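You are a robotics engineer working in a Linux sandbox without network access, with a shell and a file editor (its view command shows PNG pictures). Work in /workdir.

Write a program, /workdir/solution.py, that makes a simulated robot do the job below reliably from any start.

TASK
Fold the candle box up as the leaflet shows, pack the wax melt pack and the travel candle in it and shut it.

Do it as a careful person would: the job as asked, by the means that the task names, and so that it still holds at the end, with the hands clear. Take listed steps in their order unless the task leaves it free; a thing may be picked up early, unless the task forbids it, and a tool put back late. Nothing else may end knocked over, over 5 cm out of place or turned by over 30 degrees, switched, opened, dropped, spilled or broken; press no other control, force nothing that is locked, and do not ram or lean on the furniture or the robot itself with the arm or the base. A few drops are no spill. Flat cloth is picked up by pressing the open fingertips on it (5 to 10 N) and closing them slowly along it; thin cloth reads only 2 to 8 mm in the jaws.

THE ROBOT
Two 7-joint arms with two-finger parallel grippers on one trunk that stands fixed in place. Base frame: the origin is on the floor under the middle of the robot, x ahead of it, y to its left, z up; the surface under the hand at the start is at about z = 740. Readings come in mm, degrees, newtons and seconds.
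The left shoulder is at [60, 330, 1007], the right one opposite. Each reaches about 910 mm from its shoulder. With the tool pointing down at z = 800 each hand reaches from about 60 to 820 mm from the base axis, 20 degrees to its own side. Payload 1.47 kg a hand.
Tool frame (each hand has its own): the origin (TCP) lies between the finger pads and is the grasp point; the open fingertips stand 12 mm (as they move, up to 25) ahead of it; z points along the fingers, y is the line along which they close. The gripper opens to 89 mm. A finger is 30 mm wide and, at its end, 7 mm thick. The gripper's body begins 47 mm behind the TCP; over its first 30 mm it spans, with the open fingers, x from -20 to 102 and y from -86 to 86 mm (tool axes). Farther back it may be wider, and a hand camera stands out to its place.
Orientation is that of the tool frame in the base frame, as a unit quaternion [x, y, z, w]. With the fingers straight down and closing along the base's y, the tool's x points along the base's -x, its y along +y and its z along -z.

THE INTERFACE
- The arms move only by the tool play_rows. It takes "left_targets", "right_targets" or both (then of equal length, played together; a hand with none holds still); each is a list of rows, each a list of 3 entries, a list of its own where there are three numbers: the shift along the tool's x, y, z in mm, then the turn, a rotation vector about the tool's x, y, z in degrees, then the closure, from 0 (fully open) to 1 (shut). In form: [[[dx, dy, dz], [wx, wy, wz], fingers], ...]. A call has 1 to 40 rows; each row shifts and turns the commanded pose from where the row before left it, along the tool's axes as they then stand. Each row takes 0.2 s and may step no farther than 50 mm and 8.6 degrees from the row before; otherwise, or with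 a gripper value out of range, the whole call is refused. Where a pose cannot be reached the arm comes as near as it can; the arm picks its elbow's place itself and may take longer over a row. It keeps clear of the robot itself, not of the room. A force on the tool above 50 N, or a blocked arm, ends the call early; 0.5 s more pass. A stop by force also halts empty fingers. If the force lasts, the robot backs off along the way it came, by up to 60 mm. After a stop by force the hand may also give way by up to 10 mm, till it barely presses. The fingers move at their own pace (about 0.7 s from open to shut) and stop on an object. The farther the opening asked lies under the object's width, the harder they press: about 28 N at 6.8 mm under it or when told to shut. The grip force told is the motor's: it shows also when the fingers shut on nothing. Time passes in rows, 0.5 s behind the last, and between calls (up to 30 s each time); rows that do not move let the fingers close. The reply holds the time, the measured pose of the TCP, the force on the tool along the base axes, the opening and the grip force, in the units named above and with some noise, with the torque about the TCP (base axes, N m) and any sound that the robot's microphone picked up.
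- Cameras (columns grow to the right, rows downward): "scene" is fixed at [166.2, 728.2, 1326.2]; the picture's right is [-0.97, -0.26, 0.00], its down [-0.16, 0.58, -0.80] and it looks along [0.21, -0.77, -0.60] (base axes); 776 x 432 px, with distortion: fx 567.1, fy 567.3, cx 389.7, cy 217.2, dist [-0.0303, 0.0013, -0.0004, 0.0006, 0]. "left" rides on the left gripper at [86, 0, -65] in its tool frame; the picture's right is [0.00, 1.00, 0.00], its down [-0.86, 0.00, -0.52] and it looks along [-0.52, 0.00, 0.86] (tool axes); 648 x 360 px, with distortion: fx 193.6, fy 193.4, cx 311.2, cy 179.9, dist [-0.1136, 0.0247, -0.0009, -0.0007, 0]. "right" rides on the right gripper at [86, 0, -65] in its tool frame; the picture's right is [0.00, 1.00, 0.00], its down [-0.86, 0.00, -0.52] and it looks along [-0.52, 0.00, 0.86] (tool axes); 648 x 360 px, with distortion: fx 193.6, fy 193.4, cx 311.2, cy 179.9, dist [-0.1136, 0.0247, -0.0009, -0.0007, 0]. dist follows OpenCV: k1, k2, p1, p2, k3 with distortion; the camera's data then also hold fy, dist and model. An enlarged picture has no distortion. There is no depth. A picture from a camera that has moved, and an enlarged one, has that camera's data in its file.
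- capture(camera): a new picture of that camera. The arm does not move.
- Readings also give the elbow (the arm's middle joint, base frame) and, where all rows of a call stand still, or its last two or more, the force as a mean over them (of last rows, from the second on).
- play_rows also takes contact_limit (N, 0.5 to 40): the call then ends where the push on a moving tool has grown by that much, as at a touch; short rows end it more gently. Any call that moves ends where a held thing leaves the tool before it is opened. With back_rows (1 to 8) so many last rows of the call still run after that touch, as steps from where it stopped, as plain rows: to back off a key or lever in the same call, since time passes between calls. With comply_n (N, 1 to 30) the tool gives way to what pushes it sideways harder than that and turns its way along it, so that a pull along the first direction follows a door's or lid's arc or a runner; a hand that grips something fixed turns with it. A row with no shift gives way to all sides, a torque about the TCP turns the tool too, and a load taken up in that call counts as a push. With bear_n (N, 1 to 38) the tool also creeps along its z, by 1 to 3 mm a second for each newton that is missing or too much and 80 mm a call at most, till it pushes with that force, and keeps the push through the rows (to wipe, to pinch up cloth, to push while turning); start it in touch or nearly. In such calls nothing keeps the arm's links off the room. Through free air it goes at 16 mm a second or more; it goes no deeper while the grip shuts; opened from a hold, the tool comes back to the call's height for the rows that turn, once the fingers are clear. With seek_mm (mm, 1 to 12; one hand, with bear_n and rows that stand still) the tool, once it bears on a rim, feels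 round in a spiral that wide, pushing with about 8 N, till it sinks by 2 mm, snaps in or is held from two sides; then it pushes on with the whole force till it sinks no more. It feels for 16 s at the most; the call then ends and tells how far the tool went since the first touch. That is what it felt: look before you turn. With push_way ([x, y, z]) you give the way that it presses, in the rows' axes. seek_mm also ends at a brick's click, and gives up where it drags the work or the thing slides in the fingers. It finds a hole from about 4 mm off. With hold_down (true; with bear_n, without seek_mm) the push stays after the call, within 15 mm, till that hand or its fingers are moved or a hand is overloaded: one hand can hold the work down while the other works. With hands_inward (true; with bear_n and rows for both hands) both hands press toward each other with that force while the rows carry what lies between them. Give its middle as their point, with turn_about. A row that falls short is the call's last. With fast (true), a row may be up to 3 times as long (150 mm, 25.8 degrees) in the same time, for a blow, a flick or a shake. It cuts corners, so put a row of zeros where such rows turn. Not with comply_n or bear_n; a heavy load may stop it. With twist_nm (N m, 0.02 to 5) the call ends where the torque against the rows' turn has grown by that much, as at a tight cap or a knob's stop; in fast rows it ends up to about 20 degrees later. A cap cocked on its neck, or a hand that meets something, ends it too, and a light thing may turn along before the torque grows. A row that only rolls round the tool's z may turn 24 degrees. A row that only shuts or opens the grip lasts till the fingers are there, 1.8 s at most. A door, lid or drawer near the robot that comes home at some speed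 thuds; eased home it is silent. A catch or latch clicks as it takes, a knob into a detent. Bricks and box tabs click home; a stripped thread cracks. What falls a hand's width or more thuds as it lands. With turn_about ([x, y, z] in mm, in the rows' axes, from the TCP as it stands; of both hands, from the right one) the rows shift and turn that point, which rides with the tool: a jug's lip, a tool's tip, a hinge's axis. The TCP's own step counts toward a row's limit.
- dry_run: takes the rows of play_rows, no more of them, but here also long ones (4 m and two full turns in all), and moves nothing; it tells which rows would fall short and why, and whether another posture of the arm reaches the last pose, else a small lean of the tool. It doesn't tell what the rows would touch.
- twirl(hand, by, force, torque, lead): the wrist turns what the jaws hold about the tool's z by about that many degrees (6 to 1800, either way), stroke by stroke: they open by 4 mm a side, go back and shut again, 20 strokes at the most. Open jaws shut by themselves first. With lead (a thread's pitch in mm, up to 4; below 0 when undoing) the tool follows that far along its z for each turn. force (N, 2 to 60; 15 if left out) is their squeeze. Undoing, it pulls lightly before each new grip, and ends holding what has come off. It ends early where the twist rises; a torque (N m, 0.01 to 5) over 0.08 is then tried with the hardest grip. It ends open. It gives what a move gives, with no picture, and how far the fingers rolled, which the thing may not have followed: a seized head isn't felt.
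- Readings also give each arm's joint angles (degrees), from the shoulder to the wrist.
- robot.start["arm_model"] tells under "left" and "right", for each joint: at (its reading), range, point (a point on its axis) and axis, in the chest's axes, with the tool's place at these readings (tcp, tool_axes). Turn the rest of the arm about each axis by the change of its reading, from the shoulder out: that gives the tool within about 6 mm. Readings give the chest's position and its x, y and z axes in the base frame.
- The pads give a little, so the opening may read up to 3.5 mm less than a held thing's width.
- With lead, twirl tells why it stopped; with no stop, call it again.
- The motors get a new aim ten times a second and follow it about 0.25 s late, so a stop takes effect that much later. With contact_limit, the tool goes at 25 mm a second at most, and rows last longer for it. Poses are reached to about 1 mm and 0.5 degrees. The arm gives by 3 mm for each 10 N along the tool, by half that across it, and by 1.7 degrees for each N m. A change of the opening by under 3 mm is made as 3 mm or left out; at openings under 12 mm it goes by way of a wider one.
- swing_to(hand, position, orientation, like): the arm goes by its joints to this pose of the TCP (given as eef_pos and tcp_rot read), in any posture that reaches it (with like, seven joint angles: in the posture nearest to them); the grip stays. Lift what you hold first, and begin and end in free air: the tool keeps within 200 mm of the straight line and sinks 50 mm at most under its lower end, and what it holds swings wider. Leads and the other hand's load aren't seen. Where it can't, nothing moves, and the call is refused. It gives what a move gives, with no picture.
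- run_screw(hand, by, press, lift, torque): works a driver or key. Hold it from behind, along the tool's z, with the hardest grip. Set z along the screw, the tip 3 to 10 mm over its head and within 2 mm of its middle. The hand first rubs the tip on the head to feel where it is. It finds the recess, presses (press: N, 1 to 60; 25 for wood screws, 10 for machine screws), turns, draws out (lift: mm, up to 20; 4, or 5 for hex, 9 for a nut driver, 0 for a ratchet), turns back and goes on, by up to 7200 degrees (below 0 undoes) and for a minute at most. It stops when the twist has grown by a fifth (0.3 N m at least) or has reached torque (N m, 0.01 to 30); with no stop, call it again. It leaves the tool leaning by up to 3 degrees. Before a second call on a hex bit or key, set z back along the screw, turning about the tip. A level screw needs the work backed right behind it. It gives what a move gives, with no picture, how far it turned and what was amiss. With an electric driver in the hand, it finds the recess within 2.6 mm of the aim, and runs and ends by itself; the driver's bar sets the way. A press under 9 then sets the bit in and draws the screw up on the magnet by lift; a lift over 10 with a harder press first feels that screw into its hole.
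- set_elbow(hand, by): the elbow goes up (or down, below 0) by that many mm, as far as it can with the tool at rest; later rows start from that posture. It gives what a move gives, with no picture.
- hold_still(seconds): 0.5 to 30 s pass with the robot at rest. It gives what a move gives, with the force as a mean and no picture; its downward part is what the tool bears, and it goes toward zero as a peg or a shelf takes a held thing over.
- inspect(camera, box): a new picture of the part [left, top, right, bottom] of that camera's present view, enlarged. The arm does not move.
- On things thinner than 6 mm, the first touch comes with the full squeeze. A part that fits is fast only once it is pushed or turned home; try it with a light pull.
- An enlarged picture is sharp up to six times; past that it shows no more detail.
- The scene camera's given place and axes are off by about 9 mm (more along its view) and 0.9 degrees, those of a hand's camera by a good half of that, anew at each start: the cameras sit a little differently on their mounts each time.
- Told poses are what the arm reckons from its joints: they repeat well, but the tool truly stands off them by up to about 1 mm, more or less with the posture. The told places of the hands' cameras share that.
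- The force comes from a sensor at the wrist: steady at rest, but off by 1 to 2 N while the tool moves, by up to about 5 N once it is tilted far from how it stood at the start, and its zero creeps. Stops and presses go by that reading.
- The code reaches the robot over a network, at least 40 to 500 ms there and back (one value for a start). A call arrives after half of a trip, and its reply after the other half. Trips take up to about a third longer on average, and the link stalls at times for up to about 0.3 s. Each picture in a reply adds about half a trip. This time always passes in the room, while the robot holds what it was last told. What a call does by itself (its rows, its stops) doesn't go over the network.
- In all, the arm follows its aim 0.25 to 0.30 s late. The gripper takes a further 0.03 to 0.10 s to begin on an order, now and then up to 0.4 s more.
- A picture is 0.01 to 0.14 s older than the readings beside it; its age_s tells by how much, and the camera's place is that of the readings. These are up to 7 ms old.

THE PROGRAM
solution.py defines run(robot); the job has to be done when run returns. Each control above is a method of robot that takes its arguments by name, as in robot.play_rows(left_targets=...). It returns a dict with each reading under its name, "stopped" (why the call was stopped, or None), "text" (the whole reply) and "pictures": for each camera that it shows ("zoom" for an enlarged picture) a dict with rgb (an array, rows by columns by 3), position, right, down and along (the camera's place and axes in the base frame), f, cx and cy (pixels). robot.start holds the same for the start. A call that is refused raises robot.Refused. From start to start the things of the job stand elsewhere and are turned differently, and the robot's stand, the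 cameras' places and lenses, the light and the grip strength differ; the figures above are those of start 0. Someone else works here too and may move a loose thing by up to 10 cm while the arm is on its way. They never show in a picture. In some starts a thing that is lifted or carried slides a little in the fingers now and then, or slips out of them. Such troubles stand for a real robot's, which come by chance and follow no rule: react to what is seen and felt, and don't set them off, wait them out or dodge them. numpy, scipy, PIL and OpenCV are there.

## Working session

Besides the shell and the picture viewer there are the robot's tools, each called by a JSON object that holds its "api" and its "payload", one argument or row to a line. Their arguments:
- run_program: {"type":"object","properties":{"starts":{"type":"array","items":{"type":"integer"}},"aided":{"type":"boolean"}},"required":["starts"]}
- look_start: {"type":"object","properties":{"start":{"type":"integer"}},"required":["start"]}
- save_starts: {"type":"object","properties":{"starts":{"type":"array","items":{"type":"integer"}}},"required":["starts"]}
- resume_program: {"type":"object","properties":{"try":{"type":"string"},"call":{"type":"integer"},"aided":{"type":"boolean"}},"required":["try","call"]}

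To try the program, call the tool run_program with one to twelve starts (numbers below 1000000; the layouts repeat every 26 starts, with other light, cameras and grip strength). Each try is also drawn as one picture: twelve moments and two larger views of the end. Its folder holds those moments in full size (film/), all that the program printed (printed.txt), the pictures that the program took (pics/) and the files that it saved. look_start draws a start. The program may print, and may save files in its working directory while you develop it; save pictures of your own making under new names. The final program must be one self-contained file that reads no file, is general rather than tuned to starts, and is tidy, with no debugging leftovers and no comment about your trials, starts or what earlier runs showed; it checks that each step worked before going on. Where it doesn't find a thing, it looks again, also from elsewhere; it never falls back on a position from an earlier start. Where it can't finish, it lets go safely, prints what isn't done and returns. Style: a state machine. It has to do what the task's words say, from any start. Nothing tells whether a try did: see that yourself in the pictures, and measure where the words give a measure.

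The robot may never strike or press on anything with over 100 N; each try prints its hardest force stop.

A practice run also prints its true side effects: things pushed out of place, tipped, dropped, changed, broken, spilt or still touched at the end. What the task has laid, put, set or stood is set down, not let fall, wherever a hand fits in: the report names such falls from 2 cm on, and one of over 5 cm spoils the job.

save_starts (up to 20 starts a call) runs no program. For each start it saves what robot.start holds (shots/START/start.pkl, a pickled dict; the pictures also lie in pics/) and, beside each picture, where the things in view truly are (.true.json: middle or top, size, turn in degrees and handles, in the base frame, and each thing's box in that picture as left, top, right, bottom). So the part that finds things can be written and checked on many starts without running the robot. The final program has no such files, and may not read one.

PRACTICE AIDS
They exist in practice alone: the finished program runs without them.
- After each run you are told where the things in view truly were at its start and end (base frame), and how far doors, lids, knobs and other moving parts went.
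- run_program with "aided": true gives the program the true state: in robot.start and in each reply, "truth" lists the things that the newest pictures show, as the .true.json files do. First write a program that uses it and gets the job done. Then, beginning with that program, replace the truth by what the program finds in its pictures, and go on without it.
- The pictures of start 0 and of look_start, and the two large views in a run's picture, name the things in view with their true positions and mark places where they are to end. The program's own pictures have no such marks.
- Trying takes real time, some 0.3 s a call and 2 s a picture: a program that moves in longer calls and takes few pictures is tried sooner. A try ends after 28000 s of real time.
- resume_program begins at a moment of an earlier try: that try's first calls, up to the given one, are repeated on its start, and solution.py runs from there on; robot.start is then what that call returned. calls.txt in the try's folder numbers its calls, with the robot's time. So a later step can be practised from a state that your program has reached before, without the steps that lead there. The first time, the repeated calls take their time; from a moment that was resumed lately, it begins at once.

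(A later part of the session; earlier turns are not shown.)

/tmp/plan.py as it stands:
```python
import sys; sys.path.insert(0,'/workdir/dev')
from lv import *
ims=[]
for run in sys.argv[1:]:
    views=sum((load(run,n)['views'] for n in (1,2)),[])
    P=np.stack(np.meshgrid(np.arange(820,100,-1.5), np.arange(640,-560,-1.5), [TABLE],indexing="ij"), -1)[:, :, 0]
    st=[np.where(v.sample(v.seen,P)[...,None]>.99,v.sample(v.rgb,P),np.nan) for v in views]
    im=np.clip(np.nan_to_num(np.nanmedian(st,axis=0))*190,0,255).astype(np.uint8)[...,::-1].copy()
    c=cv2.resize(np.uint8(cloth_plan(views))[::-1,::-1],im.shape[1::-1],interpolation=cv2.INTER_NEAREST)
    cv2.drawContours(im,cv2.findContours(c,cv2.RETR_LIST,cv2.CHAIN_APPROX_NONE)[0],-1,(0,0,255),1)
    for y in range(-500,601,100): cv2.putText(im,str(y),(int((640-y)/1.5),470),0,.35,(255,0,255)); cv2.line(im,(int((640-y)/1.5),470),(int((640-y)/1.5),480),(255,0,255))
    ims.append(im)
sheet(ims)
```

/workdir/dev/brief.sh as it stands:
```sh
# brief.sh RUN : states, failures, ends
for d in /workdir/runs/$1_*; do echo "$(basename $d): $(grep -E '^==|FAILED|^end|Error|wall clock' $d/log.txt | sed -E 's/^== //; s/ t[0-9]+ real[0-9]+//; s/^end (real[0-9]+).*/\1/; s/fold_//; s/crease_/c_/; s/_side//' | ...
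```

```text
truly, at the start (base frame, mm): candle box middle [449.0, 88.0, 741.0], turned -168.0 degrees; wax melt pack middle [625.0, -106.0, 752.0], turned -19.0 degrees; candle box inside top [450.0, 86.0, 743.0], turned -168.0 degrees; travel candle middle [626.0, 176.0, 754.0], turned -103.0 degrees; candle box right lid wing middle [408.0, -90.0, 741.0], turned to 0.0 degrees (shut 90.0, open 0.0); candle box lid flap middle [500.0, -143.0, 741.0], turned to 0.0 degrees (shut 90.0, open 0.0); candle box lid middle [484.0, -70.0, 741.0], turned to -0.0 degrees (shut 90.0, open 0.0); towel middle [469.0, -261.0, 759.0], its own corners [[375.0, -264.0, 741.0], [459.0, -305.0, 741.0], [593.0, -282.0, 741.0], [540.0, -256.0, 772.0]], 20% lying open; candle box right back ear middle [381.0, -12.0, 741.0], turned to 0.0 degrees (shut 90.0, open 0.0); candle box left lid wing middle [562.0, -56.0, 741.0], turned to 0.0 degrees (shut 90.0, open 0.0); candle box back wall middle [467.0, 6.0, 741.0], turned to -0.0 degrees (shut 90.0, open 0.0); candle box left back ear middle [553.0, 26.0, 741.0], turned to 0.0 degrees (shut 90.0, open 0.0); candle box right side middle [363.0, 69.0, 741.0], turned to 0.0 degrees (shut 90.0, open 0.0); candle box inner wall middle [422.0, 214.0, 741.0], turned to 0.0 degrees (shut 90.0, open 0.0); candle box wall top middle [426.0, 192.0, 741.0], turned to 0.0 degrees (shut 90.0, open 0.0); candle box front wall middle [431.0, 170.0, 741.0], turned to -0.0 degrees (shut 90.0, open 0.0)
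truly, at the end (base frame, mm): candle box middle [486.0, 119.0, 741.0], turned -179.0 degrees; candle box inside top [486.0, 117.0, 743.0], turned -179.0 degrees; candle box wall top middle [484.0, 180.0, 781.0], turned to 86.1 degrees (shut 90.0, open 0.0); candle box lid flap middle [484.0, 171.0, 763.0], turned to 85.2 degrees (shut 90.0, open 0.0); candle box inner wall middle [484.0, 176.0, 762.0], turned to 92.8 degrees (shut 90.0, open 0.0); candle box front wall middle [484.0, 183.0, 761.0], turned to 89.2 degrees (shut 90.0, open 0.0); candle box lid middle [486.0, 111.0, 779.0], turned to 94.1 degrees (shut 90.0, open 0.0); candle box right lid wing middle [420.0, 112.0, 765.0], turned to 86.9 degrees (shut 90.0, open 0.0); candle box right side middle [416.0, 117.0, 761.0], turned to 89.1 degrees (shut 90.0, open 0.0); candle box left lid wing middle [551.0, 115.0, 765.0], turned to 86.9 degrees (shut 90.0, open 0.0); candle box left side middle [555.0, 120.0, 761.0], turned to 89.1 degrees (shut 90.0, open 0.0); candle box back wall middle [487.0, 53.0, 761.0], turned to 86.8 degrees (shut 90.0, open 0.0); candle box left back ear middle [534.0, 59.0, 761.0], turned to 89.2 degrees (shut 90.0, open 0.0); box leaflet middle [800.0, 34.0, 873.0], turned -89.0 degrees; yellow t-shirt middle [440.0, 436.0, 768.0], its own corners (two of the hem, then the upper outer ends) [[377.0, 454.0, 742.0], [406.0, 367.0, 742.0], [436.0, 340.0, 741.0], [396.0, 518.0, 741.0]], the middle of its top edge [540.0, 415.0, 742.0], 20% lying open; towel middle [469.0, -261.0, 759.0], its own corners [[375.0, -264.0, 741.0], [459.0, -305.0, 741.0], [593.0, -282.0, 741.0], [540.0, -256.0, 772.0]], 20% lying open
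truly, parts that move: candle box right lid wing turns from 90 (shut) to 0 (open) degrees: 0 at the start, 0 to 98.1 on the way, 86.9 at the end; candle box lid flap turns from 90 (shut) to 0 (open) degrees: 0 at the start, -0.4 to 108.3 on the way, 85.2 at the end; candle box lid turns from 90 (shut) to 0 (open) degrees: -0 at the start, -1.5 to 94.1 on the way, 94.1 at the end; candle box right back ear turns from 90 (shut) to 0 (open) degrees: 0 at the start, 0 to 143 on the way, 89.3 at the end; candle box left lid wing turns from 90 (shut) to 0 (open) degrees: 0 at the start, -0.6 to 95 on the way, 86.9 at the end; candle box back wall turns from 90 (shut) to 0 (open) degrees: -0 at the start, -0.8 to 90.7 on the way, 86.8 at the end; candle box left back ear turns from 90 (shut) to 0 (open) degrees: 0 at the start, -0.3 to 141.8 on the way, 89.2 at the end; candle box right side turns from 90 (shut) to 0 (open) degrees: 0 at the start, 0 to 126.7 on the way, 89.1 at the end
The box is folded, packed and shut.

start 188: the program ran to its end; ended at 702 s after 344 calls; force stops 0; side effects: none; picture: runs/075_start188/film.png
truly, at the start (base frame, mm): candle box middle [455.0, -68.0, 741.0], turned 144.0 degrees; wax melt pack middle [618.0, -197.0, 752.0], turned 29.0 degrees; candle box inside top [454.0, -69.0, 743.0], turned 144.0 degrees; travel candle middle [613.0, 71.0, 754.0], turned -90.0 degrees; candle box right front ear middle [434.0, 53.0, 741.0], turned to -0.0 degrees (shut 90.0, open 0.0); candle box inner wall middle [531.0, 37.0, 741.0], turned to 0.0 degrees (shut 90.0, open 0.0); candle box wall top middle [518.0, 18.0, 741.0], turned to 0.0 degrees (shut 90.0, open 0.0); candle box front wall middle [505.0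, 0.0, 741.0], turned to -0.0 degrees (shut 90.0, open 0.0); candle box right side middle [384.0, -16.0, 741.0], turned to 0.0 degrees (shut 90.0, open 0.0); yellow t-shirt middle [440.0, 286.0, 768.0], its own corners (two of the hem, then the upper outer ends) [[377.0, 304.0, 742.0], [406.0, 217.0, 742.0], [436.0, 190.0, 741.0], [396.0, 368.0, 741.0]], the middle of its top edge [540.0, 265.0, 742.0], 20% lying open; towel middle [469.0, -411.0, 759.0], its own corners [[376.0, -414.0, 741.0], [459.0, -455.0, 741.0], [593.0, -432.0, 741.0], [540.0, -406.0, 772.0]], 20% lying open; candle box left lid wing middle [422.0, -248.0, 741.0], turned to 0.0 degrees (shut 90.0, open 0.0); candle box lid flap middle [317.0, -259.0, 741.0], turned to 0.0 degrees (shut 90.0, open 0.0); candle box lid middle [360.0, -199.0, 741.0], turned to -0.0 degrees (shut 90.0, open 0.0); candle box left back ear middle [478.0, -187.0, 741.0], turned to 0.0 degrees (shut 90.0, open 0.0); candle box left front ear middle [577.0, -51.0, 741.0], turned to -0.0 degrees (shut 90.0, open 0.0)
truly, at the end (base frame, mm): candle box middle [486.0, -33.0, 741.0], turned 180.0 degrees; candle box inside top [486.0, -34.0, 743.0], turned 180.0 degrees; candle box wall top middle [486.0, 28.0, 781.0], turned to 85.4 degrees (shut 90.0, open 0.0); candle box lid flap middle [486.0, 20.0, 764.0], turned to 85.4 degrees (shut 90.0, open 0.0); candle box inner wall middle [486.0, 25.0, 762.0], turned to 93.5 degrees (shut 90.0, open 0.0); candle box front wall middle [486.0, 32.0, 761.0], turned to 89.2 degrees (shut 90.0, open 0.0); candle box lid middle [486.0, -40.0, 780.0], turned to 93.8 degrees (shut 90.0, open 0.0); candle box right lid wing middle [421.0, -37.0, 766.0], turned to 86.9 degrees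 (shut 90.0, open 0.0); candle box right side middle [417.0, -32.0, 761.0], turned to 89.1 degrees (shut 90.0, open 0.0); candle box left lid wing middle [551.0, -38.0, 766.0], turned to 86.9 degrees (shut 90.0, open 0.0); candle box left side middle [555.0, -33.0, 761.0], turned to 89.1 degrees (shut 90.0, open 0.0); candle box back wall middle [486.0, -98.0, 761.0], turned to 86.8 degrees (shut 90.0, open 0.0); candle box left back ear middle [533.0, -94.0, 761.0], turned to 89.2 degrees (shut 90.0, open 0.0); box leaflet middle [787.0, -95.0, 873.0], turned -94.0 degrees; yellow t-shirt middle [440.0, 286.0, 768.0], its own corners (two of the hem, then the upper outer ends) [[377.0, 304.0, 742.0], [406.0, 217.0, 742.0], [436.0, 190.0, 741.0], [396.0, 368.0, 741.0]], the middle of its top edge [540.0, 265.0, 742.0], 20% lying open; towel middle [469.0, -411.0, 759.0], its own corners [[376.0, -414.0, 741.0], [459.0, -455.0, 741.0], [593.0, -432.0, 741.0], [540.0, -406.0, 772.0]], 20% lying open
truly, parts that move: candle box right front ear turns from 90 (shut) to 0 (open) degrees: -0 at the start, -0.1 to 142.9 on the way, 89.5 at the end; candle box inner wall turns from 90 (shut) to 0 (open) degrees: 0 at the start, 0 to 121.3 on the way, 93.5 at the end; candle box wall top turns from 90 (shut) to 0 (open) degrees: 0 at the start, -0.1 to 87.2 on the way, 85.4 at the end; candle box front wall turns from 90 (shut) to 0 (open) degrees: -0 at the start, -0.3 to 91.7 on the way, 89.2 at the end; candle box right side turns from 90 (shut) to 0 (open) degrees: 0 at the start, 0 to 126.6 on the way, 89.1 at the end; candle box left lid wing turns from 90 (shut) to 0 (open) degrees: 0 at the start, -0.5 to 95.6 on the way, 86.9 at the end; candle box lid flap turns from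 90 (shut) to 0 (open) degrees: 0 at the start, -0.1 to 108.1 on the way, 85.4 at the end; candle box lid turns from 90 (shut) to 0 (open) degrees: -0 at the start, -1 to 93.8 on the way, 93.8 at the end
The box is folded, packed and shut.
```

```bash
cd /workdir; mkdir -p dev/good075; cp src/*.py dev/good075/; grep -v "^[0-9]* cn" /tmp/bg.txt; grep -c . runs/075_start182/log.txt; sh dev/brief.sh 075 2000 | sed -E 's/ #[0-9]+//g' | grep -v "xx" | sed 's/.*survey.*c_lid//' ; grep -h "WALL\|short\|leant\|itself\|REFUSED\|stopped" runs/075_*/log.txt | grep -v "as was asked" | cut -c1-200 | head -30
```

```text
survey wall 5 12#82(:-837) 13#89(:-837) 17#73(:-837) 17#83(:-837) 17#99(:-837)
fold_near_side lim 2 9#72(R4:426) 10#87(L4:426)
fold_near_side j4 2 8#72(R:426) 9#87(L:426)
fold_near_side self 1 25#80(Rlink:429)
fold_near_side mast 2 -2#78(R:430) 13#85(R:429)
crease_far_side lim 4 4#83(R1:376) 7#72(R4:376) 9#102(L1:386) 11#86(L1:397)
crease_far_side j4 1 6#72(R:376)
crease_far_side wall 1 10#83(:376)
fold_far_side lim 2 9#76(L1:426) 11#74(L1:429)
fold_front_ears lim 1 7#78(L4:463)
fold_front_ears j4 1 6#78(L:463)
fold_front_wall lim 2 11#78(L4:517) 11#81(R4:535)
fold_front_wall gap 12 12#77(grip-link:543) 13#71(link-grip:543) 14#103(grip-link:543) 16#72(grip-link:542) 16#82(grip-link:542)
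fold_front_wall wall 1 19#85(:-535)
pack_wax lim 1 8#80(R7:719)
make_room wall 1 19#88(:676)
tuck_wings self 11 11#79(Llink:802) 11#97(Llink:795) 14#70(Llink:795) 15#95(Llink:802) 16#88(Llink:795)
COSTS 18785#84(survey R) 8472#99(survey R) 8472#73(survey R) 6306#86(survey R) 5024#103(survey R) 5024#77(survey R) 1299#89(survey R) 1099#83(survey R) 961#80(survey R) 832#98(survey R) 832#72(survey R) 356#83(crease_far_side L)
UNREACHABLE 76 [('crease_lid', 603, 'right')]
34 t 686.8588235294125 swings 12.852941176470589
344
  make_room  pack_wax  pack_candle  make_room  tuck_wings  check_lid  tuck_flap  check_lid  flap_hangs_out  press_lid  check_lid  flap_hangs_out  real1557 
  pack_wax  pack_candle  make_room  tuck_wings  check_lid  tuck_flap  check_lid  flap_hangs_out  press_lid  check_lid  flap_hangs_out  real1523 
  make_room  pack_wax  pack_candle  make_room  tuck_wings  check_lid  tuck_flap  check_lid  flap_hangs_out  press_lid  check_lid  flap_hangs_out  real1519 
  pack_wax  make_room  pack_candle  make_room  tuck_wings  check_lid  tuck_flap  check_lid  flap_hangs_out  press_lid  check_lid  flap_hangs_out  real1524 
  pack_wax  pack_candle  make_room  tuck_wings  check_lid  tuck_flap  check_lid  flap_hangs_out  press_lid  check_lid  flap_hangs_out  real1497 
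  pack_wax  pack_candle  tuck_wings  check_lid  tuck_flap  check_lid  flap_hangs_out  press_lid  check_lid  flap_hangs_out  real1611 
  make_room  pack_wax  FAILED the wax melt pack was not found pack_wax  pack_candle  make_room  tuck_wings  check_lid  tuck_flap  check_lid  flap_hangs_out  press_lid  check_lid  flap_hangs_out  real1560 
  make_room  pack_wax  pack_candle  make_room  tuck_wings  check_lid  tuck_flap  check_lid  flap_hangs_out  press_lid  check_lid  flap_hangs_out  real1709 
  pack_wax  make_room  pack_wax  pack_candle  make_room  tuck_wings  check_lid  tuck_flap  check_lid  flap_hangs_out  press_lid  check_lid  flap_hangs_out  real1656 
  pack_wax  pack_candle  make_room  tuck_wings  check_lid  tuck_flap  check_lid  flap_hangs_out  press_lid  check_lid  flap_hangs_out  real1745 
  pack_wax  pack_candle  make_room  tuck_wings  check_lid  tuck_flap  check_lid  flap_hangs_out  press_lid  check_lid  flap_hangs_out  real1578 
  pack_wax  pack_candle  tuck_wings  check_lid  tuck_flap  check_lid  flap_hangs_out  press_lid  check_lid  flap_hangs_out  real1587 
#93 t178 L1355 K WALL+21 [25 -26 17 147 -3 46 -46]
#303 t566 L1697 FK F[-4.4 0.6 -0.9]@[79 0 75] K[4.1 1.5 0.4]@[-28 9 85] lq[-15 -10 65 157 78 -1 -24] LID=43 RW=94 LW=81 box[1 -3 0 1 0] stopped in row 4 (right hand): the held thing left the tool; the
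#284 t573 L1697 FK F[-4.5 -1.3 -2.3]@[78 0 76] K[4.1 0.4 0.7]@[-28 9 85] LID=43 RW=92 LW=83 box[0 -3 0 0 0] stopped in row 4 (right hand): the held thing left the tool; the commanded pose is now the m
#95 t184 L1355 K WALL+21 [24 -28 20 149 -2 46 -47]
#299 t565 L1697 FK F[-4.3 -0.2 -1.2]@[80 0 76] K[2.5 -0.7 -0.3]@[-28 10 86] lq[-9 -10 58 159 70 -2 -16] LID=43 LW=81 stopped in row 4 (right hand): the held thing left the tool; the commanded pose is 
#292 t593 L1697 KF F[-3.9 0.3 -1.3]@[78 0 75] K[4.1 0.8 -0.2]@[-29 8 84] LID=45 LW=92 stopped in row 4 (left hand): the held thing left the tool; the commanded pose is now the measured one
#285 t552 L1697 FK F[-4.4 -0.3 -1.8]@[78 -1 75] K[3.1 0.3 0.4]@[-29 9 84] lq[-20 -12 70 157 83 0 -28] LID=44 RW=93 LW=80 stopped in row 4 (right hand): the held thing left the tool; the commanded pose
#94 t210 L1355 K WALL+19 [32 -17 6 141 -11 45 -44]
#279 t602 L1697 FK F[-3.5 -0.9 -0.7]@[78 -1 76] K[3 0.2 1.1]@[-28 9 85] LID=43 RW=94 LW=79 box[0 -2 0 1 0] stopped in row 4 (right hand): the held thing left the tool; the commanded pose is now the me
#315 t575 L1697 FK F[-2.9 -0.4 -1.8]@[79 0 75] K[3.1 0.6 0.4]@[-28 8 85] RW=93 LID=42 LW=79 t pack[475 101 755] box[1 -4 0 0 0] stopped in row 4 (right hand): the held thing left the tool; the command
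#85 t176 L1355 K WALL+25 [26 -28 18 149 -3 46 -46]
#155 t352 L1433 K F[-1 -1.3 -31.1]@[-32 -44 2] box[1 0 0 3 0] WALL+19 [27 -24 16 146 27 47 115]
#181 t403 L1498 K w9.5 K[0.7 1.8 1.7]@[-103 173 240] box[3 -19 46 0 44] WALL+16 [-15 7 27 114 46 70 -13]
#287 t600 L1697 FK F[-3.7 0.5 -2.4]@[79 -1 74] K[4.4 2.4 2.5]@[-29 7 84] lq[-21 -10 70 157 80 -1 -25] LID=44 RW=92 LW=80 box[0 -3 0 0 0] stopped in row 4 (right hand): the held thing left the tool; th
#1 t6 L1134 K WALL+17 [39 -4 -25 122 -2 62 9]
#297 t605 L1697 FK F[-3.6 -1 -1.3]@[79 -1 73] K[3.2 0.7 0.7]@[-27 5 84] LID=46 RW=93 LW=84 BW=91 stopped in row 5 (right hand): the held thing left the tool; the commanded pose is now the measured one
#1 t6 L1134 K WALL+28 [60 -8 -37 125 -6 62 21]
#286 t643 L1697 FK F[-5.1 -0.1 -1.5]@[79 1 77] K[4.2 0.3 1 ]@[-28 8 85] LID=44 RW=93 LW=83 box[0 -2 0 1 0] stopped in row 4 (right hand): the held thing left the tool; the commanded pose is now the me
#287 t560 L1697 FK F[-4.1 -0.4 -1 ]@[79 0 75] K[3.1 1.4 0.5]@[-29 9 84] lq[-21 -13 69 157 80 2 -25] LID=44 RW=93 LW=80 stopped in row 4 (right hand): the held thing left the tool; the commanded pose i
#180 t413 L1488 K WALL+18 [38 -10 -13 122 -2 68 115]
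```

View /workdir/runs/075_start182/film.png

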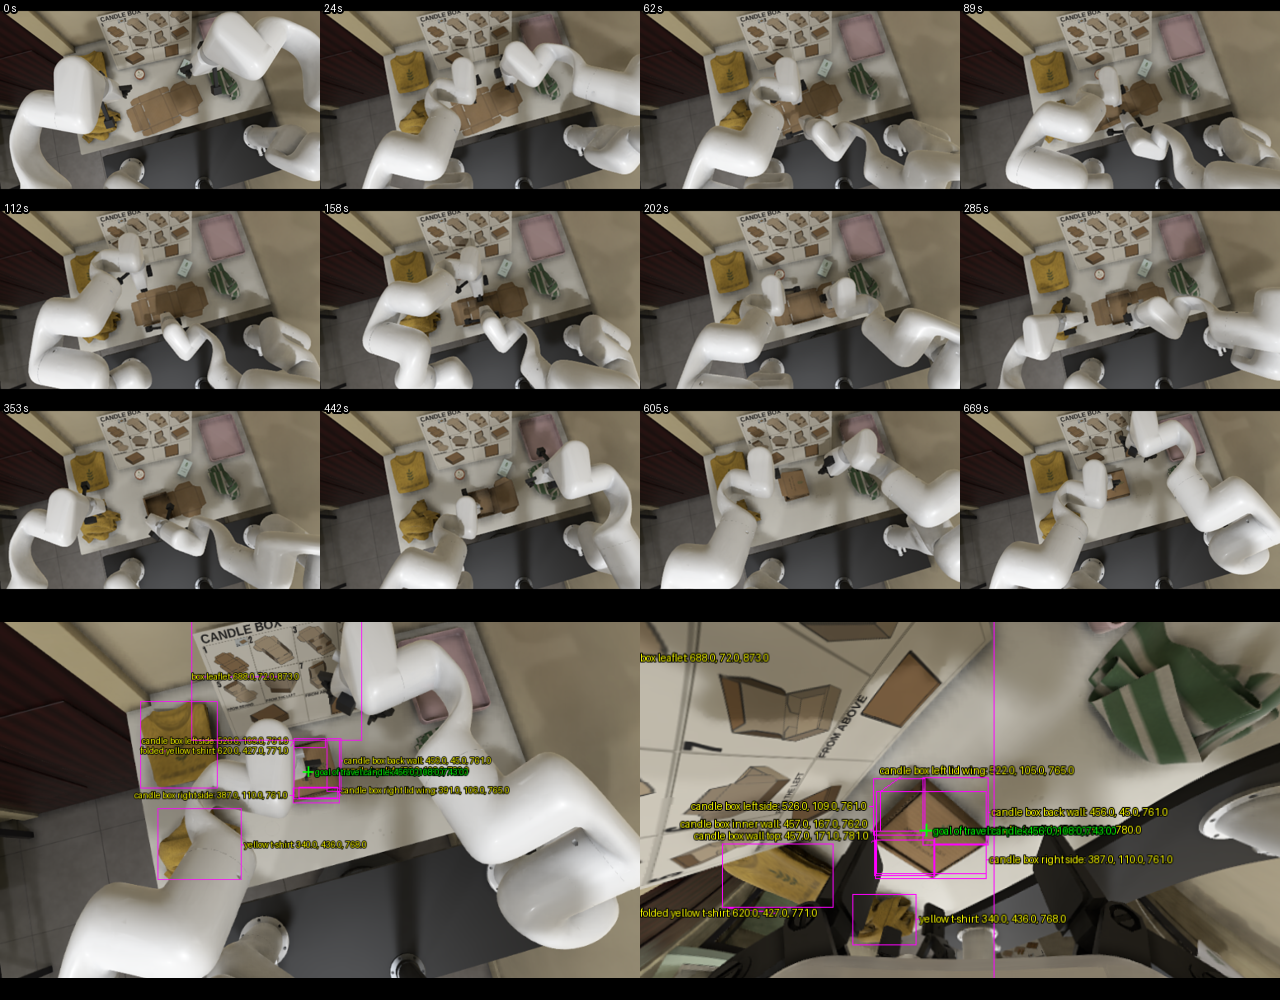

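```bash
cd /workdir; grep -n -A32 "== pack_wax" runs/075_start182/log.txt | sed -n 1,40p | cut -c1-150; grep -A14 -m1 "== pack_wax" runs/075_start183/log.txt | cut -c1-150; sed -n '/^Item = /,$p' src/p2_vision.py | sed -n '1,110p'
```

```text
209:== pack_wax #220 t448 real1052 
210-#221 t449 L1616 F 
211-#222 t453 L1617 K 
212- loc26 0.92 [-1.1 2.7 0 ] 
213- seek wax melt pack [-1 0.5 0.2]
214-#226 t456 L1628 K box[1 -3 1 0 0] 
215- seek wax melt pack [-0.2 0.5 0.5]
216-#228 t458 L1628 K t pack[482 2 752] box[1 -3 1 0 0] 
217-#230 t459 L1620 F box[1 -3 1 0 0] 
218-#233 t461 L1620 F box[1 -3 1 0 0] 
219-#236 t462 L1620 F box[1 -3 1 0 0] 
220-FAILED the wax melt pack was not found
221-#237 t463 L1070 F box[1 -3 1 0 0] 
222-#238 t464 L1068 K box[1 -3 1 0 0] 
223-#239 t466 L1069 K box[1 -3 1 0 0] 
224-#240 t467 L1070 K box[1 -3 1 0 0] 
225:== pack_wax #240 t467 real1082 
226-#241 t469 L1616 F box[1 -3 1 0 0] 
227-#242 t470 L1617 K box[1 -3 1 0 0] 
228- loc32 0.93 [-1 2.6 -0.2] 
229- seek wax melt pack [0.2 -0.2 0.8]
230-#246 t472 L1628 K box[1 -3 1 0 0] 
231- seek wax melt pack [0.2 0 0.5]
232-#248 t474 L1628 K box[1 -3 1 0 0] 
233- seek wax melt pack [0.2 -0.2 0 ]
234-#250 t475 L1628 K box[1 -3 1 0 0] 
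235-#251 t477 L1629 K box[1 -3 1 0 0] 
236-#252 t478 L1631 K w49.6 box[1 -3 1 0 0] 
237-#253 t480 L1632 K w49.6 t pack[482 1 800] box[1 -3 1 0 0] 
238- loc36 0.92 [-0.9 2.5 -0.2] 
239-#256 t484 L1640 K w49.6 t pack[355 77 800] box[1 -2 1 0 0] 
240-#257 t487 L1642 K w49.6 t pack[356 77 755] box[1 -3 0 0 0] stopped in row 13 (right hand): the force on the tool changed by as much as was asked; 
241-#258 t488 L1646 K box[1 -3 0 0 0] 
242-#259 t490 L1647 K box[1 -3 0 0 0] 
243-#260 t491 L1648 K box[1 -3 0 0 0] 
244-#262 t493 L1650 K box[1 -3 0 0 0] 
245-== pack_candle #262 t493 real1119 
246-#263 t496 L1616 K box[1 -3 0 0 0] 
247-#264 t498 L1617 F box[1 -3 0 0 0] 
248- loc38 0.95 [-0.1 1.9 0.3] 
== pack_wax #212 t474 real1155 
#213 t476 L1616 F box[2 1 1 0 0] 
#214 t479 L1617 K box[2 1 1 0 0] 
 loc26 0.88 [-1.5 2.4 0.1] 
 seek wax melt pack [1.2 0.8 -0.8]
#218 t482 L1628 K box[1 -2 1 0 0] 
 seek wax melt pack [1.2 1.5 0 ]
#220 t483 L1628 K box[1 -2 1 0 0] 
 seek wax melt pack [1.2 2.2 -0.8]
#222 t485 L1628 K box[1 -2 1 0 0] 
#223 t487 L1629 K box[1 -2 1 0 0] 
#224 t489 L1631 K w49.8 box[1 -2 1 0 0] 
#225 t491 L1632 K w49.8 t pack[540 -70 800] box[1 -2 1 0 0] 
 loc30 0.89 [-1.8 2.3 -0.3] 
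#228 t495 L1640 K w49.8 t pack[401 92 799] box[2 -2 1 0 0] 
Item = namedtuple("Item", "name colour shape label width slot camera")
WAX = Item("wax melt pack", "mint", prism(symmetric((25, -46), (25, 46)), 24), None, 50, (-24, 5), -90)
CANDLE = Item("travel candle", "copper", rings((25, 0), (27, 23), (25.5, 28)), rings((23, 28)), 54, (33, 5), 180)


def wall_form(front, top, inner, sides, ears):
    return {"front": front, "top": top, "inner": inner, "near": sides, "far": sides,
            "near front ear": ears, "far front ear": ears}


def lid_form(back, lid, wings, flap):
    return {"back": back, "lid": lid, "near wing": wings, "far wing": wings, "flap": flap}


# How the front wall may be found while it is being folded, and the lid while it is being shut.
WALL_FLAT, WALL_RAISED = wall_form(2, 0, 0, 76, 83), wall_form(48, 5, 5, 76, 83)
WALL_CURLED, WALL_LOCKED = wall_form(52, 34, 69, 76, 83), wall_form(89, 84, 96, 88, 90)
SPRUNG_OPEN, WINGS_IN = lid_form(50, 35, 55, 54), lid_form(90, 70, 86, 54)
FLAP_OUTSIDE, FLAP_IN = lid_form(87, 81, 86, 52), lid_form(87, 89, 86, 89)


# ---------------------------------------------------------------------------- seeing

CANVAS = (820, 440)
CELL = 4.0
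PLAN = np.stack(np.meshgrid(np.arange(100, 820, CELL), np.arange(-560, 640, CELL), [TABLE],
                            indexing="ij"), -1)[:, :, 0]


class Camera:
    """A hand camera: its lens, the table's colour in it and how it truly sits on its mount."""

    def __init__(self, picture):
        self.focal, self.centre = picture["f"], (vec(*CANVAS) - 1) / 2
        lens = np.array([[picture["f"], 0, picture["cx"]],
                         [0, picture.get("fy", picture["f"]), picture["cy"]], [0, 0, 1]])
        ideal = np.array([[self.focal, 0, self.centre[0]], [0, self.focal, self.centre[1]], [0, 0, 1]])
        self.maps = cv2.initUndistortRectifyMap(lens, np.array(picture.get("dist", np.zeros(5))), None,
                                                ideal, CANVAS, cv2.CV_32FC1)
        self.error = np.zeros(6)
        self.white = None


class View:
    """A picture without distortion, its colours told apart relative to the table's."""

    def __init__(self, camera, picture, solids):
        self.camera = camera
        self.position = np.array(picture["position"], float)
        self.axes = np.array([picture[key] for key in ("right", "down", "along")], float)
        raw = np.asarray(picture["rgb"], np.float32)
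        rgb = cv2.remap(cv2.GaussianBlur(raw, (0, 0), 0.7), *camera.maps, cv2.INTER_LINEAR)
        inside = cv2.remap(np.ones(raw.shape[:2], np.float32), *camera.maps, cv2.INTER_LINEAR) > 0.99
        in_front = [solid for solid in solids if self.local(solid)[:, 2].min() > 10]
        self.seen = inside & (self.draw(in_front) == 0)
        if camera.white is None:
            table = self.sample(rgb * self.seen[..., None], PLAN[55:115, 75:225]).reshape(-1, 3)
            pale = table.min(axis=1)
            camera.white = np.median(table[pale >= np.percentile(pale[pale > 0], 60)], axis=0) + 2
        self.rgb = (rgb + 2) / camera.white
        red, self.light, blue = np.log(self.rgb).transpose(2, 0, 1)
        ruddy, warm = red - self.light, self.light - blue
        brown = ruddy > 0.07 - 0.028 * self.light
        self.card = self.seen & brown & (warm < 0.55) & (ruddy < 0.32) & (self.light > -1.9)
        self.bare = self.seen & ~brown & (self.light > -1.3)
        self.cloth = (warm > 0.5) | (ruddy < -0.13)
        green = cv2.GaussianBlur(warm / 2 - ruddy, (0, 0), 1.0)
        off_cloth = cv2.blur(np.float32(self.cloth), (11, 11)) < 0.25
        self.colours = {"mint": (green > 0.035) & off_cloth & (self.light > -1.3),
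                        "copper": (ruddy > np.maximum(0.11, 0.85 * warm + 0.02)) & (warm > 0.04) & (self.light > -1.8)}

    def local(self, points):
        local = (points - self.position) @ self.axes.T
        error = self.camera.error
        return local @ cv2.Rodrigues(np.radians(error[3:]))[0].T + error[:3]

    def project(self, points):
        local = self.local(points)
        return local[..., :2] / np.maximum(local[..., 2:], 10) * self.camera.focal + self.camera.centre

    def sample(self, image, points):
        return self.lookup(image, self.project(points))

    @staticmethod
    def lookup(image, pixels):
        return cv2.remap(image.astype(np.float32, copy=False), pixels.astype(np.float32), None,
                         cv2.INTER_LINEAR)

    def draw(self, solids):
        """The mask that convex solids cover."""
        mask = np.zeros(CANVAS[::-1], np.uint8)
        for solid in solids:
            corners = np.round(np.clip(self.project(solid), -4000, 4000) * 8).astype(np.int32)
            cv2.fillConvexPoly(mask, cv2.convexHull(corners), 1, shift=3)
        return mask

    def outline(self, solids):
        """Points on the solids' common silhouette: two corners, the share between, the normal.

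        The normal is the unit of later measures: a pixel long, or a millimetre where that is more.
        """
        rows, first = [], 0
        for solid in solids:
            pixels, depths = self.project(solid), self.local(solid)[:, 2]
            if depths.min() > 15:
                hull = cv2.convexHull(pixels.astype(np.float32), returnPoints=False).ravel()
                for a, b in zip(hull, np.roll(hull, -1)):
                    edge = pixels[b] - pixels[a]
                    length = np.linalg.norm(edge)
                    count = int(min(length, np.linalg.norm(solid[b] - solid[a])) / 3)
```

```bash
cd /workdir; cat dev/plan.py; cat dev/cl.sh; ls runs/070_start54 runs/071_start54 runs/068_start* | grep -v "^state\|^look" | head -40; for r in runs/067_* runs/068_* runs/070_* runs/071_*; do echo $r $(grep -m1 layout $r/log.txt) $(ls $r/look_* | wc -l); done
```

```text
"plan.py RUN_startS:LOOK:cam ... : box-frame plan views of the lid end"
import sys,pickle,cv2,numpy as np
exec(open('/workdir/src/p1_base.py').read()+open('/workdir/src/p2_vision.py').read())
tiles=[]
for a in sys.argv[1:]:
    run,k,cam=a.split(':'); d=pickle.load(open(f'/workdir/runs/{run}/look_{int(k):03d}.pkl','rb'))
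    s=[s for s in d['shots'] if s['camera']==cam][0]; p=s['picture']; b=d['true']; b['mirror']=-1 if cosd(b['yaw'])>0 else 1
    c=Camera(p)
    last=pickle.load(open(sorted(__import__('glob').glob(f'/workdir/runs/{run}/look_*.pkl'))[-1],'rb'))
    c.error,c.white=last['cams'][cam]
    v=View(c,p,[])
    X_,Y_=np.meshgrid(np.arange(-130,130,.5),np.arange(330,110,-.5))
    P=vec(b['x'],b['y'],TABLE)+np.stack([X_,Y_,0*X_+3],-1)@box_axes(b).T
    im=v.sample(v.rgb.astype(np.float32),P)
    im=np.clip(im*(215/np.percentile(im,95)),0,255).astype(np.uint8)
    px=lambda x,y:(int((x+130)*2),int((330-y)*2))
    for q in (((-64.4,110),(-64.4,221)),((64.4,110),(64.4,221)),((-64.4,221),(64.4,221))): cv2.line(im,px(*q[0]),px(*q[1]),(0,0,255),1)
    for t in d['truth']['yellow t-shirt']['own_corners']:
        x,y,_=box_axes(b).T@(vec(*t)-vec(b['x'],b['y'],TABLE)); cv2.circle(im,px(x,y),4,(255,0,0),1)
    cv2.putText(im,a,(5,14),0,.45,(255,0,0),1); tiles.append(im)
while len(tiles)%3: tiles.append(0*tiles[0])
cv2.imwrite('/tmp/sheet.png',np.vstack([np.hstack(tiles[i:i+3]) for i in range(0,len(tiles),3)])[...,::-1])
# cl.sh RUN FROMWORD STARTS... : compact cloth log
r=$1; w=$2; shift 2
for n in "$@"; do echo "--- $n"; sed -n "/$w/,/^end/p" runs/${r}_start$n/log.txt | head -${H:-44} | sed -E 's/ t[0-9]+//; s/-shirt\[[^]]*\]//; s/box\[[^]]*\]//; s/@\[[^]]*\]//g; s/ (L|R)(S|FE|BE|W)=-?[0-9]+//g; s/ (FW|WT|IW|BW)=-?[0-9]+//g; s/ K \[.*//; s/w[23]\.[0-9] //' | tr '\n' '|' | sed -E 's/\| c /  c/g; s/ +/ /g' | tr '|' '\n' | cut -c1-150; done
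runs/068_start28:
calls.txt
film
film.png
log.txt
pics
printed.txt
solution.py

runs/068_start29:
calls.txt
film
film.png
log.txt
pics
printed.txt
solution.py

runs/068_start30:
calls.txt
film
film.png
log.txt
pics
printed.txt
solution.py

runs/068_start31:
calls.txt
film
film.png
log.txt
pics
printed.txt
solution.py

runs/068_start41:
calls.txt
film
film.png
runs/067_start103 layout 25 2
runs/067_start106 layout 2 2
runs/067_start108 layout 4 2
runs/067_start129 layout 25 2
runs/067_start132 layout 2 2
runs/067_start134 layout 4 2
runs/067_start155 layout 25 2
runs/067_start54 layout 2 2
runs/067_start56 layout 4 2
runs/067_start77 layout 25 2
runs/067_start80 layout 2 2
runs/067_start82 layout 4 2
runs/068_start28 layout 2 14
runs/068_start29 layout 3 13
runs/068_start30 layout 4 13
runs/068_start31 layout 5 15
runs/068_start41 layout 15 13
runs/068_start51 layout 25 9
runs/070_start103 layout 25 2
runs/070_start54 layout 2 2
runs/070_start56 layout 4 2
runs/070_start77 layout 25 2
runs/070_start80 layout 2 2
runs/070_start82 layout 4 2
runs/071_start103 layout 25 14
runs/071_start54 layout 2 9
runs/071_start56 layout 4 9
runs/071_start77 layout 25 9
runs/071_start78 layout 0 45
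runs/071_start80 layout 2 9
runs/071_start82 layout 4 9
runs/071_start86 layout 8 47
```

```bash
cd /workdir; sed -n '/^def find_snag/,/^def [a-z_]*(.*):$/p' src/p2_vision.py | head -30; sed -n 1,45p src/p2_vision.py | grep -v "^$" | cut -c1-160
```

```text
def find_snag(views, box):
    """Where to pinch a cloth that lies on the blank's end; None if the blank is free."""
    card = np.zeros(PLAN.shape[:2], np.uint8)
    for solid in box_solids(box):
        cells = np.round((solid - PLAN[0, 0])[:, 1::-1] / CELL).astype(np.int32)
        cv2.fillConvexPoly(card, cv2.convexHull(cells), 1)
    cloth = np.uint8(cloth_plan(views))
    solid = CELL * cv2.distanceTransform(cloth, cv2.DIST_L2, 5) >= 12
    distance = CELL * (cv2.distanceTransform(1 - card, cv2.DIST_L2, 5) - cv2.distanceTransform(card, cv2.DIST_L2, 5))
    if not solid.any() or distance[solid].min() > 18:
        return None
    return PLAN[solid & (distance < distance[solid].min() + 5)].mean(axis=0)
# ---------------------------------------------------------------------------- the things' shapes
HALF = 1.3                      # half the card's thickness; hinges lie this high
FLOOR_X, FLOOR_Y = 69.0, 64.0   # hinge lines round the floor
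EAR_Y = 60.7
SIDE, WALL, WALL_TOP = 39.5, 39.0, 7.0
LID_X, LID, FLAP = 64.4, 118.0, 30.0
FRONT_MIDDLE = -60.5            # middle of the doubled front wall
Panel = namedtuple("Panel", "name parent hinge outward outline")
def symmetric(*half):
    return [*half, *((-x, y) for x, y in reversed(half))]
def box_panels():
    """The flat blank's convex panels, parents first; each folds upward about its hinge."""
    panels = [
        Panel("floor", None, None, None, symmetric((69, -64), (69, 64))),
        Panel("front", "floor", (0, -64), -Y, symmetric((70.5, -103), (70.5, -64))),
        Panel("top", "front", (0, -103), -Y, symmetric((66, -110), (66, -103))),
        Panel("inner", "top", (0, -110), -Y, symmetric((63, -148), (66, -110))),
        Panel("back", "floor", (0, 64), Y, symmetric((70.5, 64), (70.5, 103))),
        Panel("lid", "back", (0, 103), Y, symmetric((64.4, 103), (64.4, 221))),
        Panel("flap", "lid", (0, 221), Y, symmetric((58.5, 221), (58.5, 236), (47.5, 251)))]
    wing = [(0, 6), (5, 8), (12, 12), (19, 20), (26, 30), (31, 40), (31, 98), (0, 109)]
    for side, s in (("near", 1), ("far", -1)):
        def flipped(*points):
            return [(s * x, y) for x, y in points]
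        panels += [
            Panel(side, "floor", (s * 69, 0), s * X,
                  flipped((69, -60.7), (108.5, -60.7), (108.5, 60.7), (69, 60.7))),
            Panel(side + " front ear", side, (0, -60.7), -Y,
                  flipped((71.5, -60.7), (71.5, -111), (96.5, -111), (106.5, -92), (106.5, -60.7))),
            Panel(side + " back ear", side, (0, 60.7), Y,
                  flipped((71.5, 60.7), (71.5, 107), (97.5, 107), (106.5, 89), (106.5, 60.7))),
            Panel(side + " wing", "lid", (s * 64.4, 0), s * X,
                  flipped(*((64.4 + depth, 103 + along) for depth, along in wing))),
            Panel(side + " tab", "inner", None, None,
                  flipped((19.5, -148), (19.5, -151.3), (56, -151.3), (56, -148)))]
    return panels
```

```bash
cd /workdir; python dev/plan.py 070_start54:2:left 070_start56:2:left 070_start77:2:left 070_start54:1:left 070_start56:1:left 070_start77:1:left; ls runs/070_start56 runs/070_start56/pics | head -50 | tr '\n' ' '
```

```text
runs/070_start56: calls.txt film film.png log.txt look_001.pkl look_002.pkl pics printed.txt solution.py state_000.pkl x_up_left.png x_up_right.png  runs/070_start56/pics: 000_left.json 000_left.png 000_right.json 000_right.png 000_scene.json 000_scene.png 005_left.json 005_left.png 006_right.json 006_right.png 010_left.json 010_left.png 011_right.json 011_right.png 041_left.json 041_left.png 042_right.json 042_right.png Traceback (most recent call last):
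  File "/workdir/dev/plan.py", line 18, in <module>
    for t in d['truth']['yellow t-shirt']['own_corners']:
             ~~~~~~~~~~^^^^^^^^^^^^^^^^^^
KeyError: 'yellow t-shirt'
```

View /tmp/sheet.png

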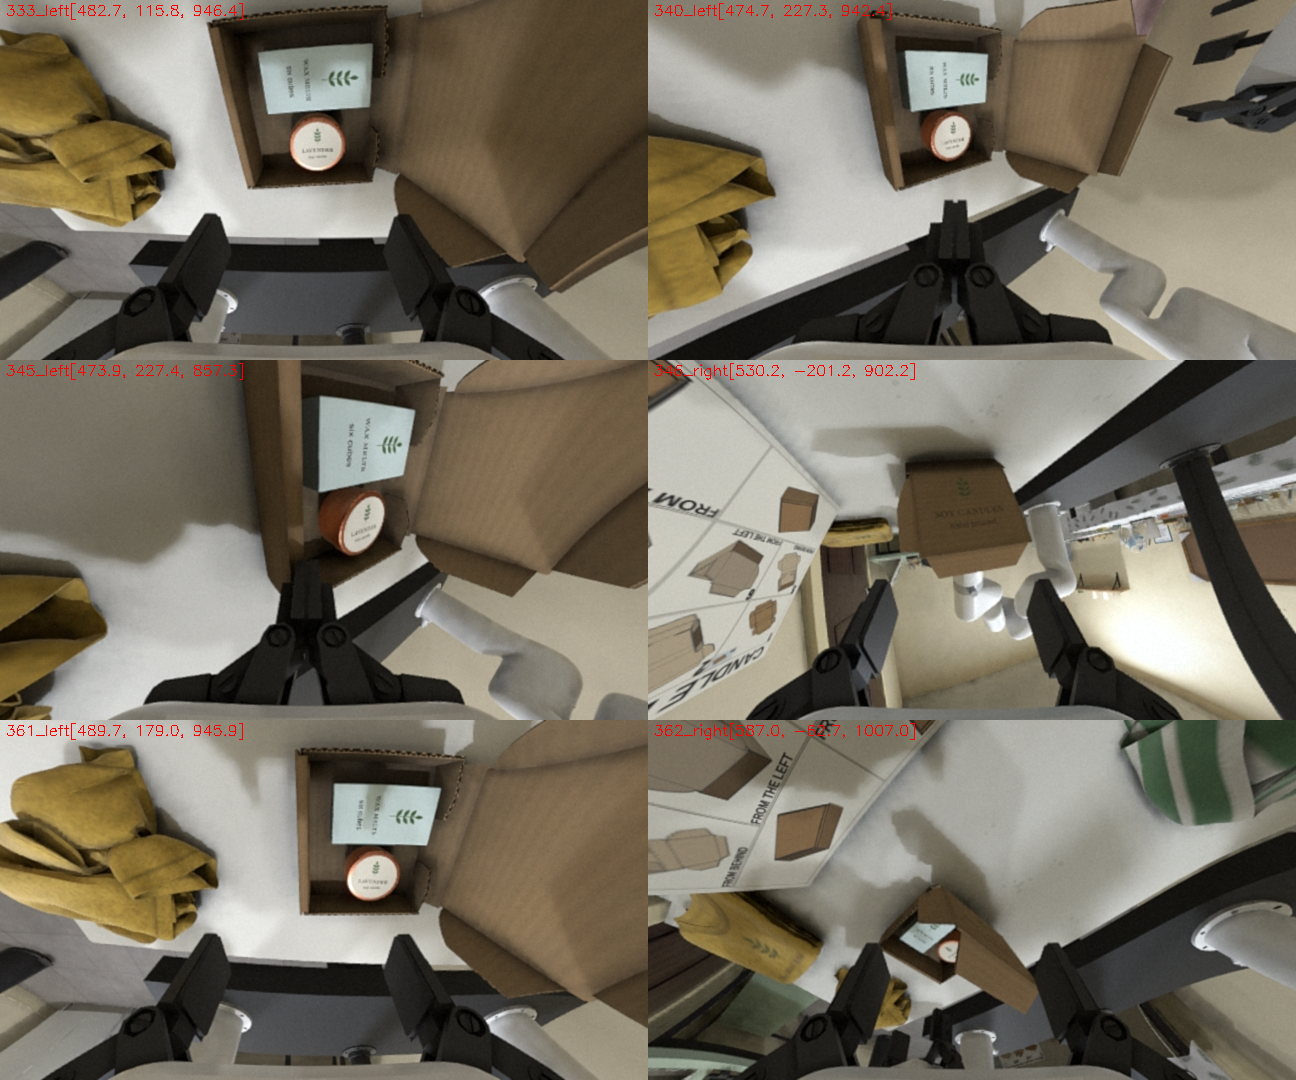

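```bash
cd /workdir; sed -i "s/d\['truth'\]\['yellow t-shirt'\]\['own_corners'\]/d['truth'].get('yellow t-shirt',{}).get('own_corners',[])/" dev/plan.py; python dev/plan.py 071_start54:3:left 071_start56:3:left 071_start77:3:left 071_start54:2:left 071_start56:2:left 071_start77:2:left
```

```text
(no output)
```

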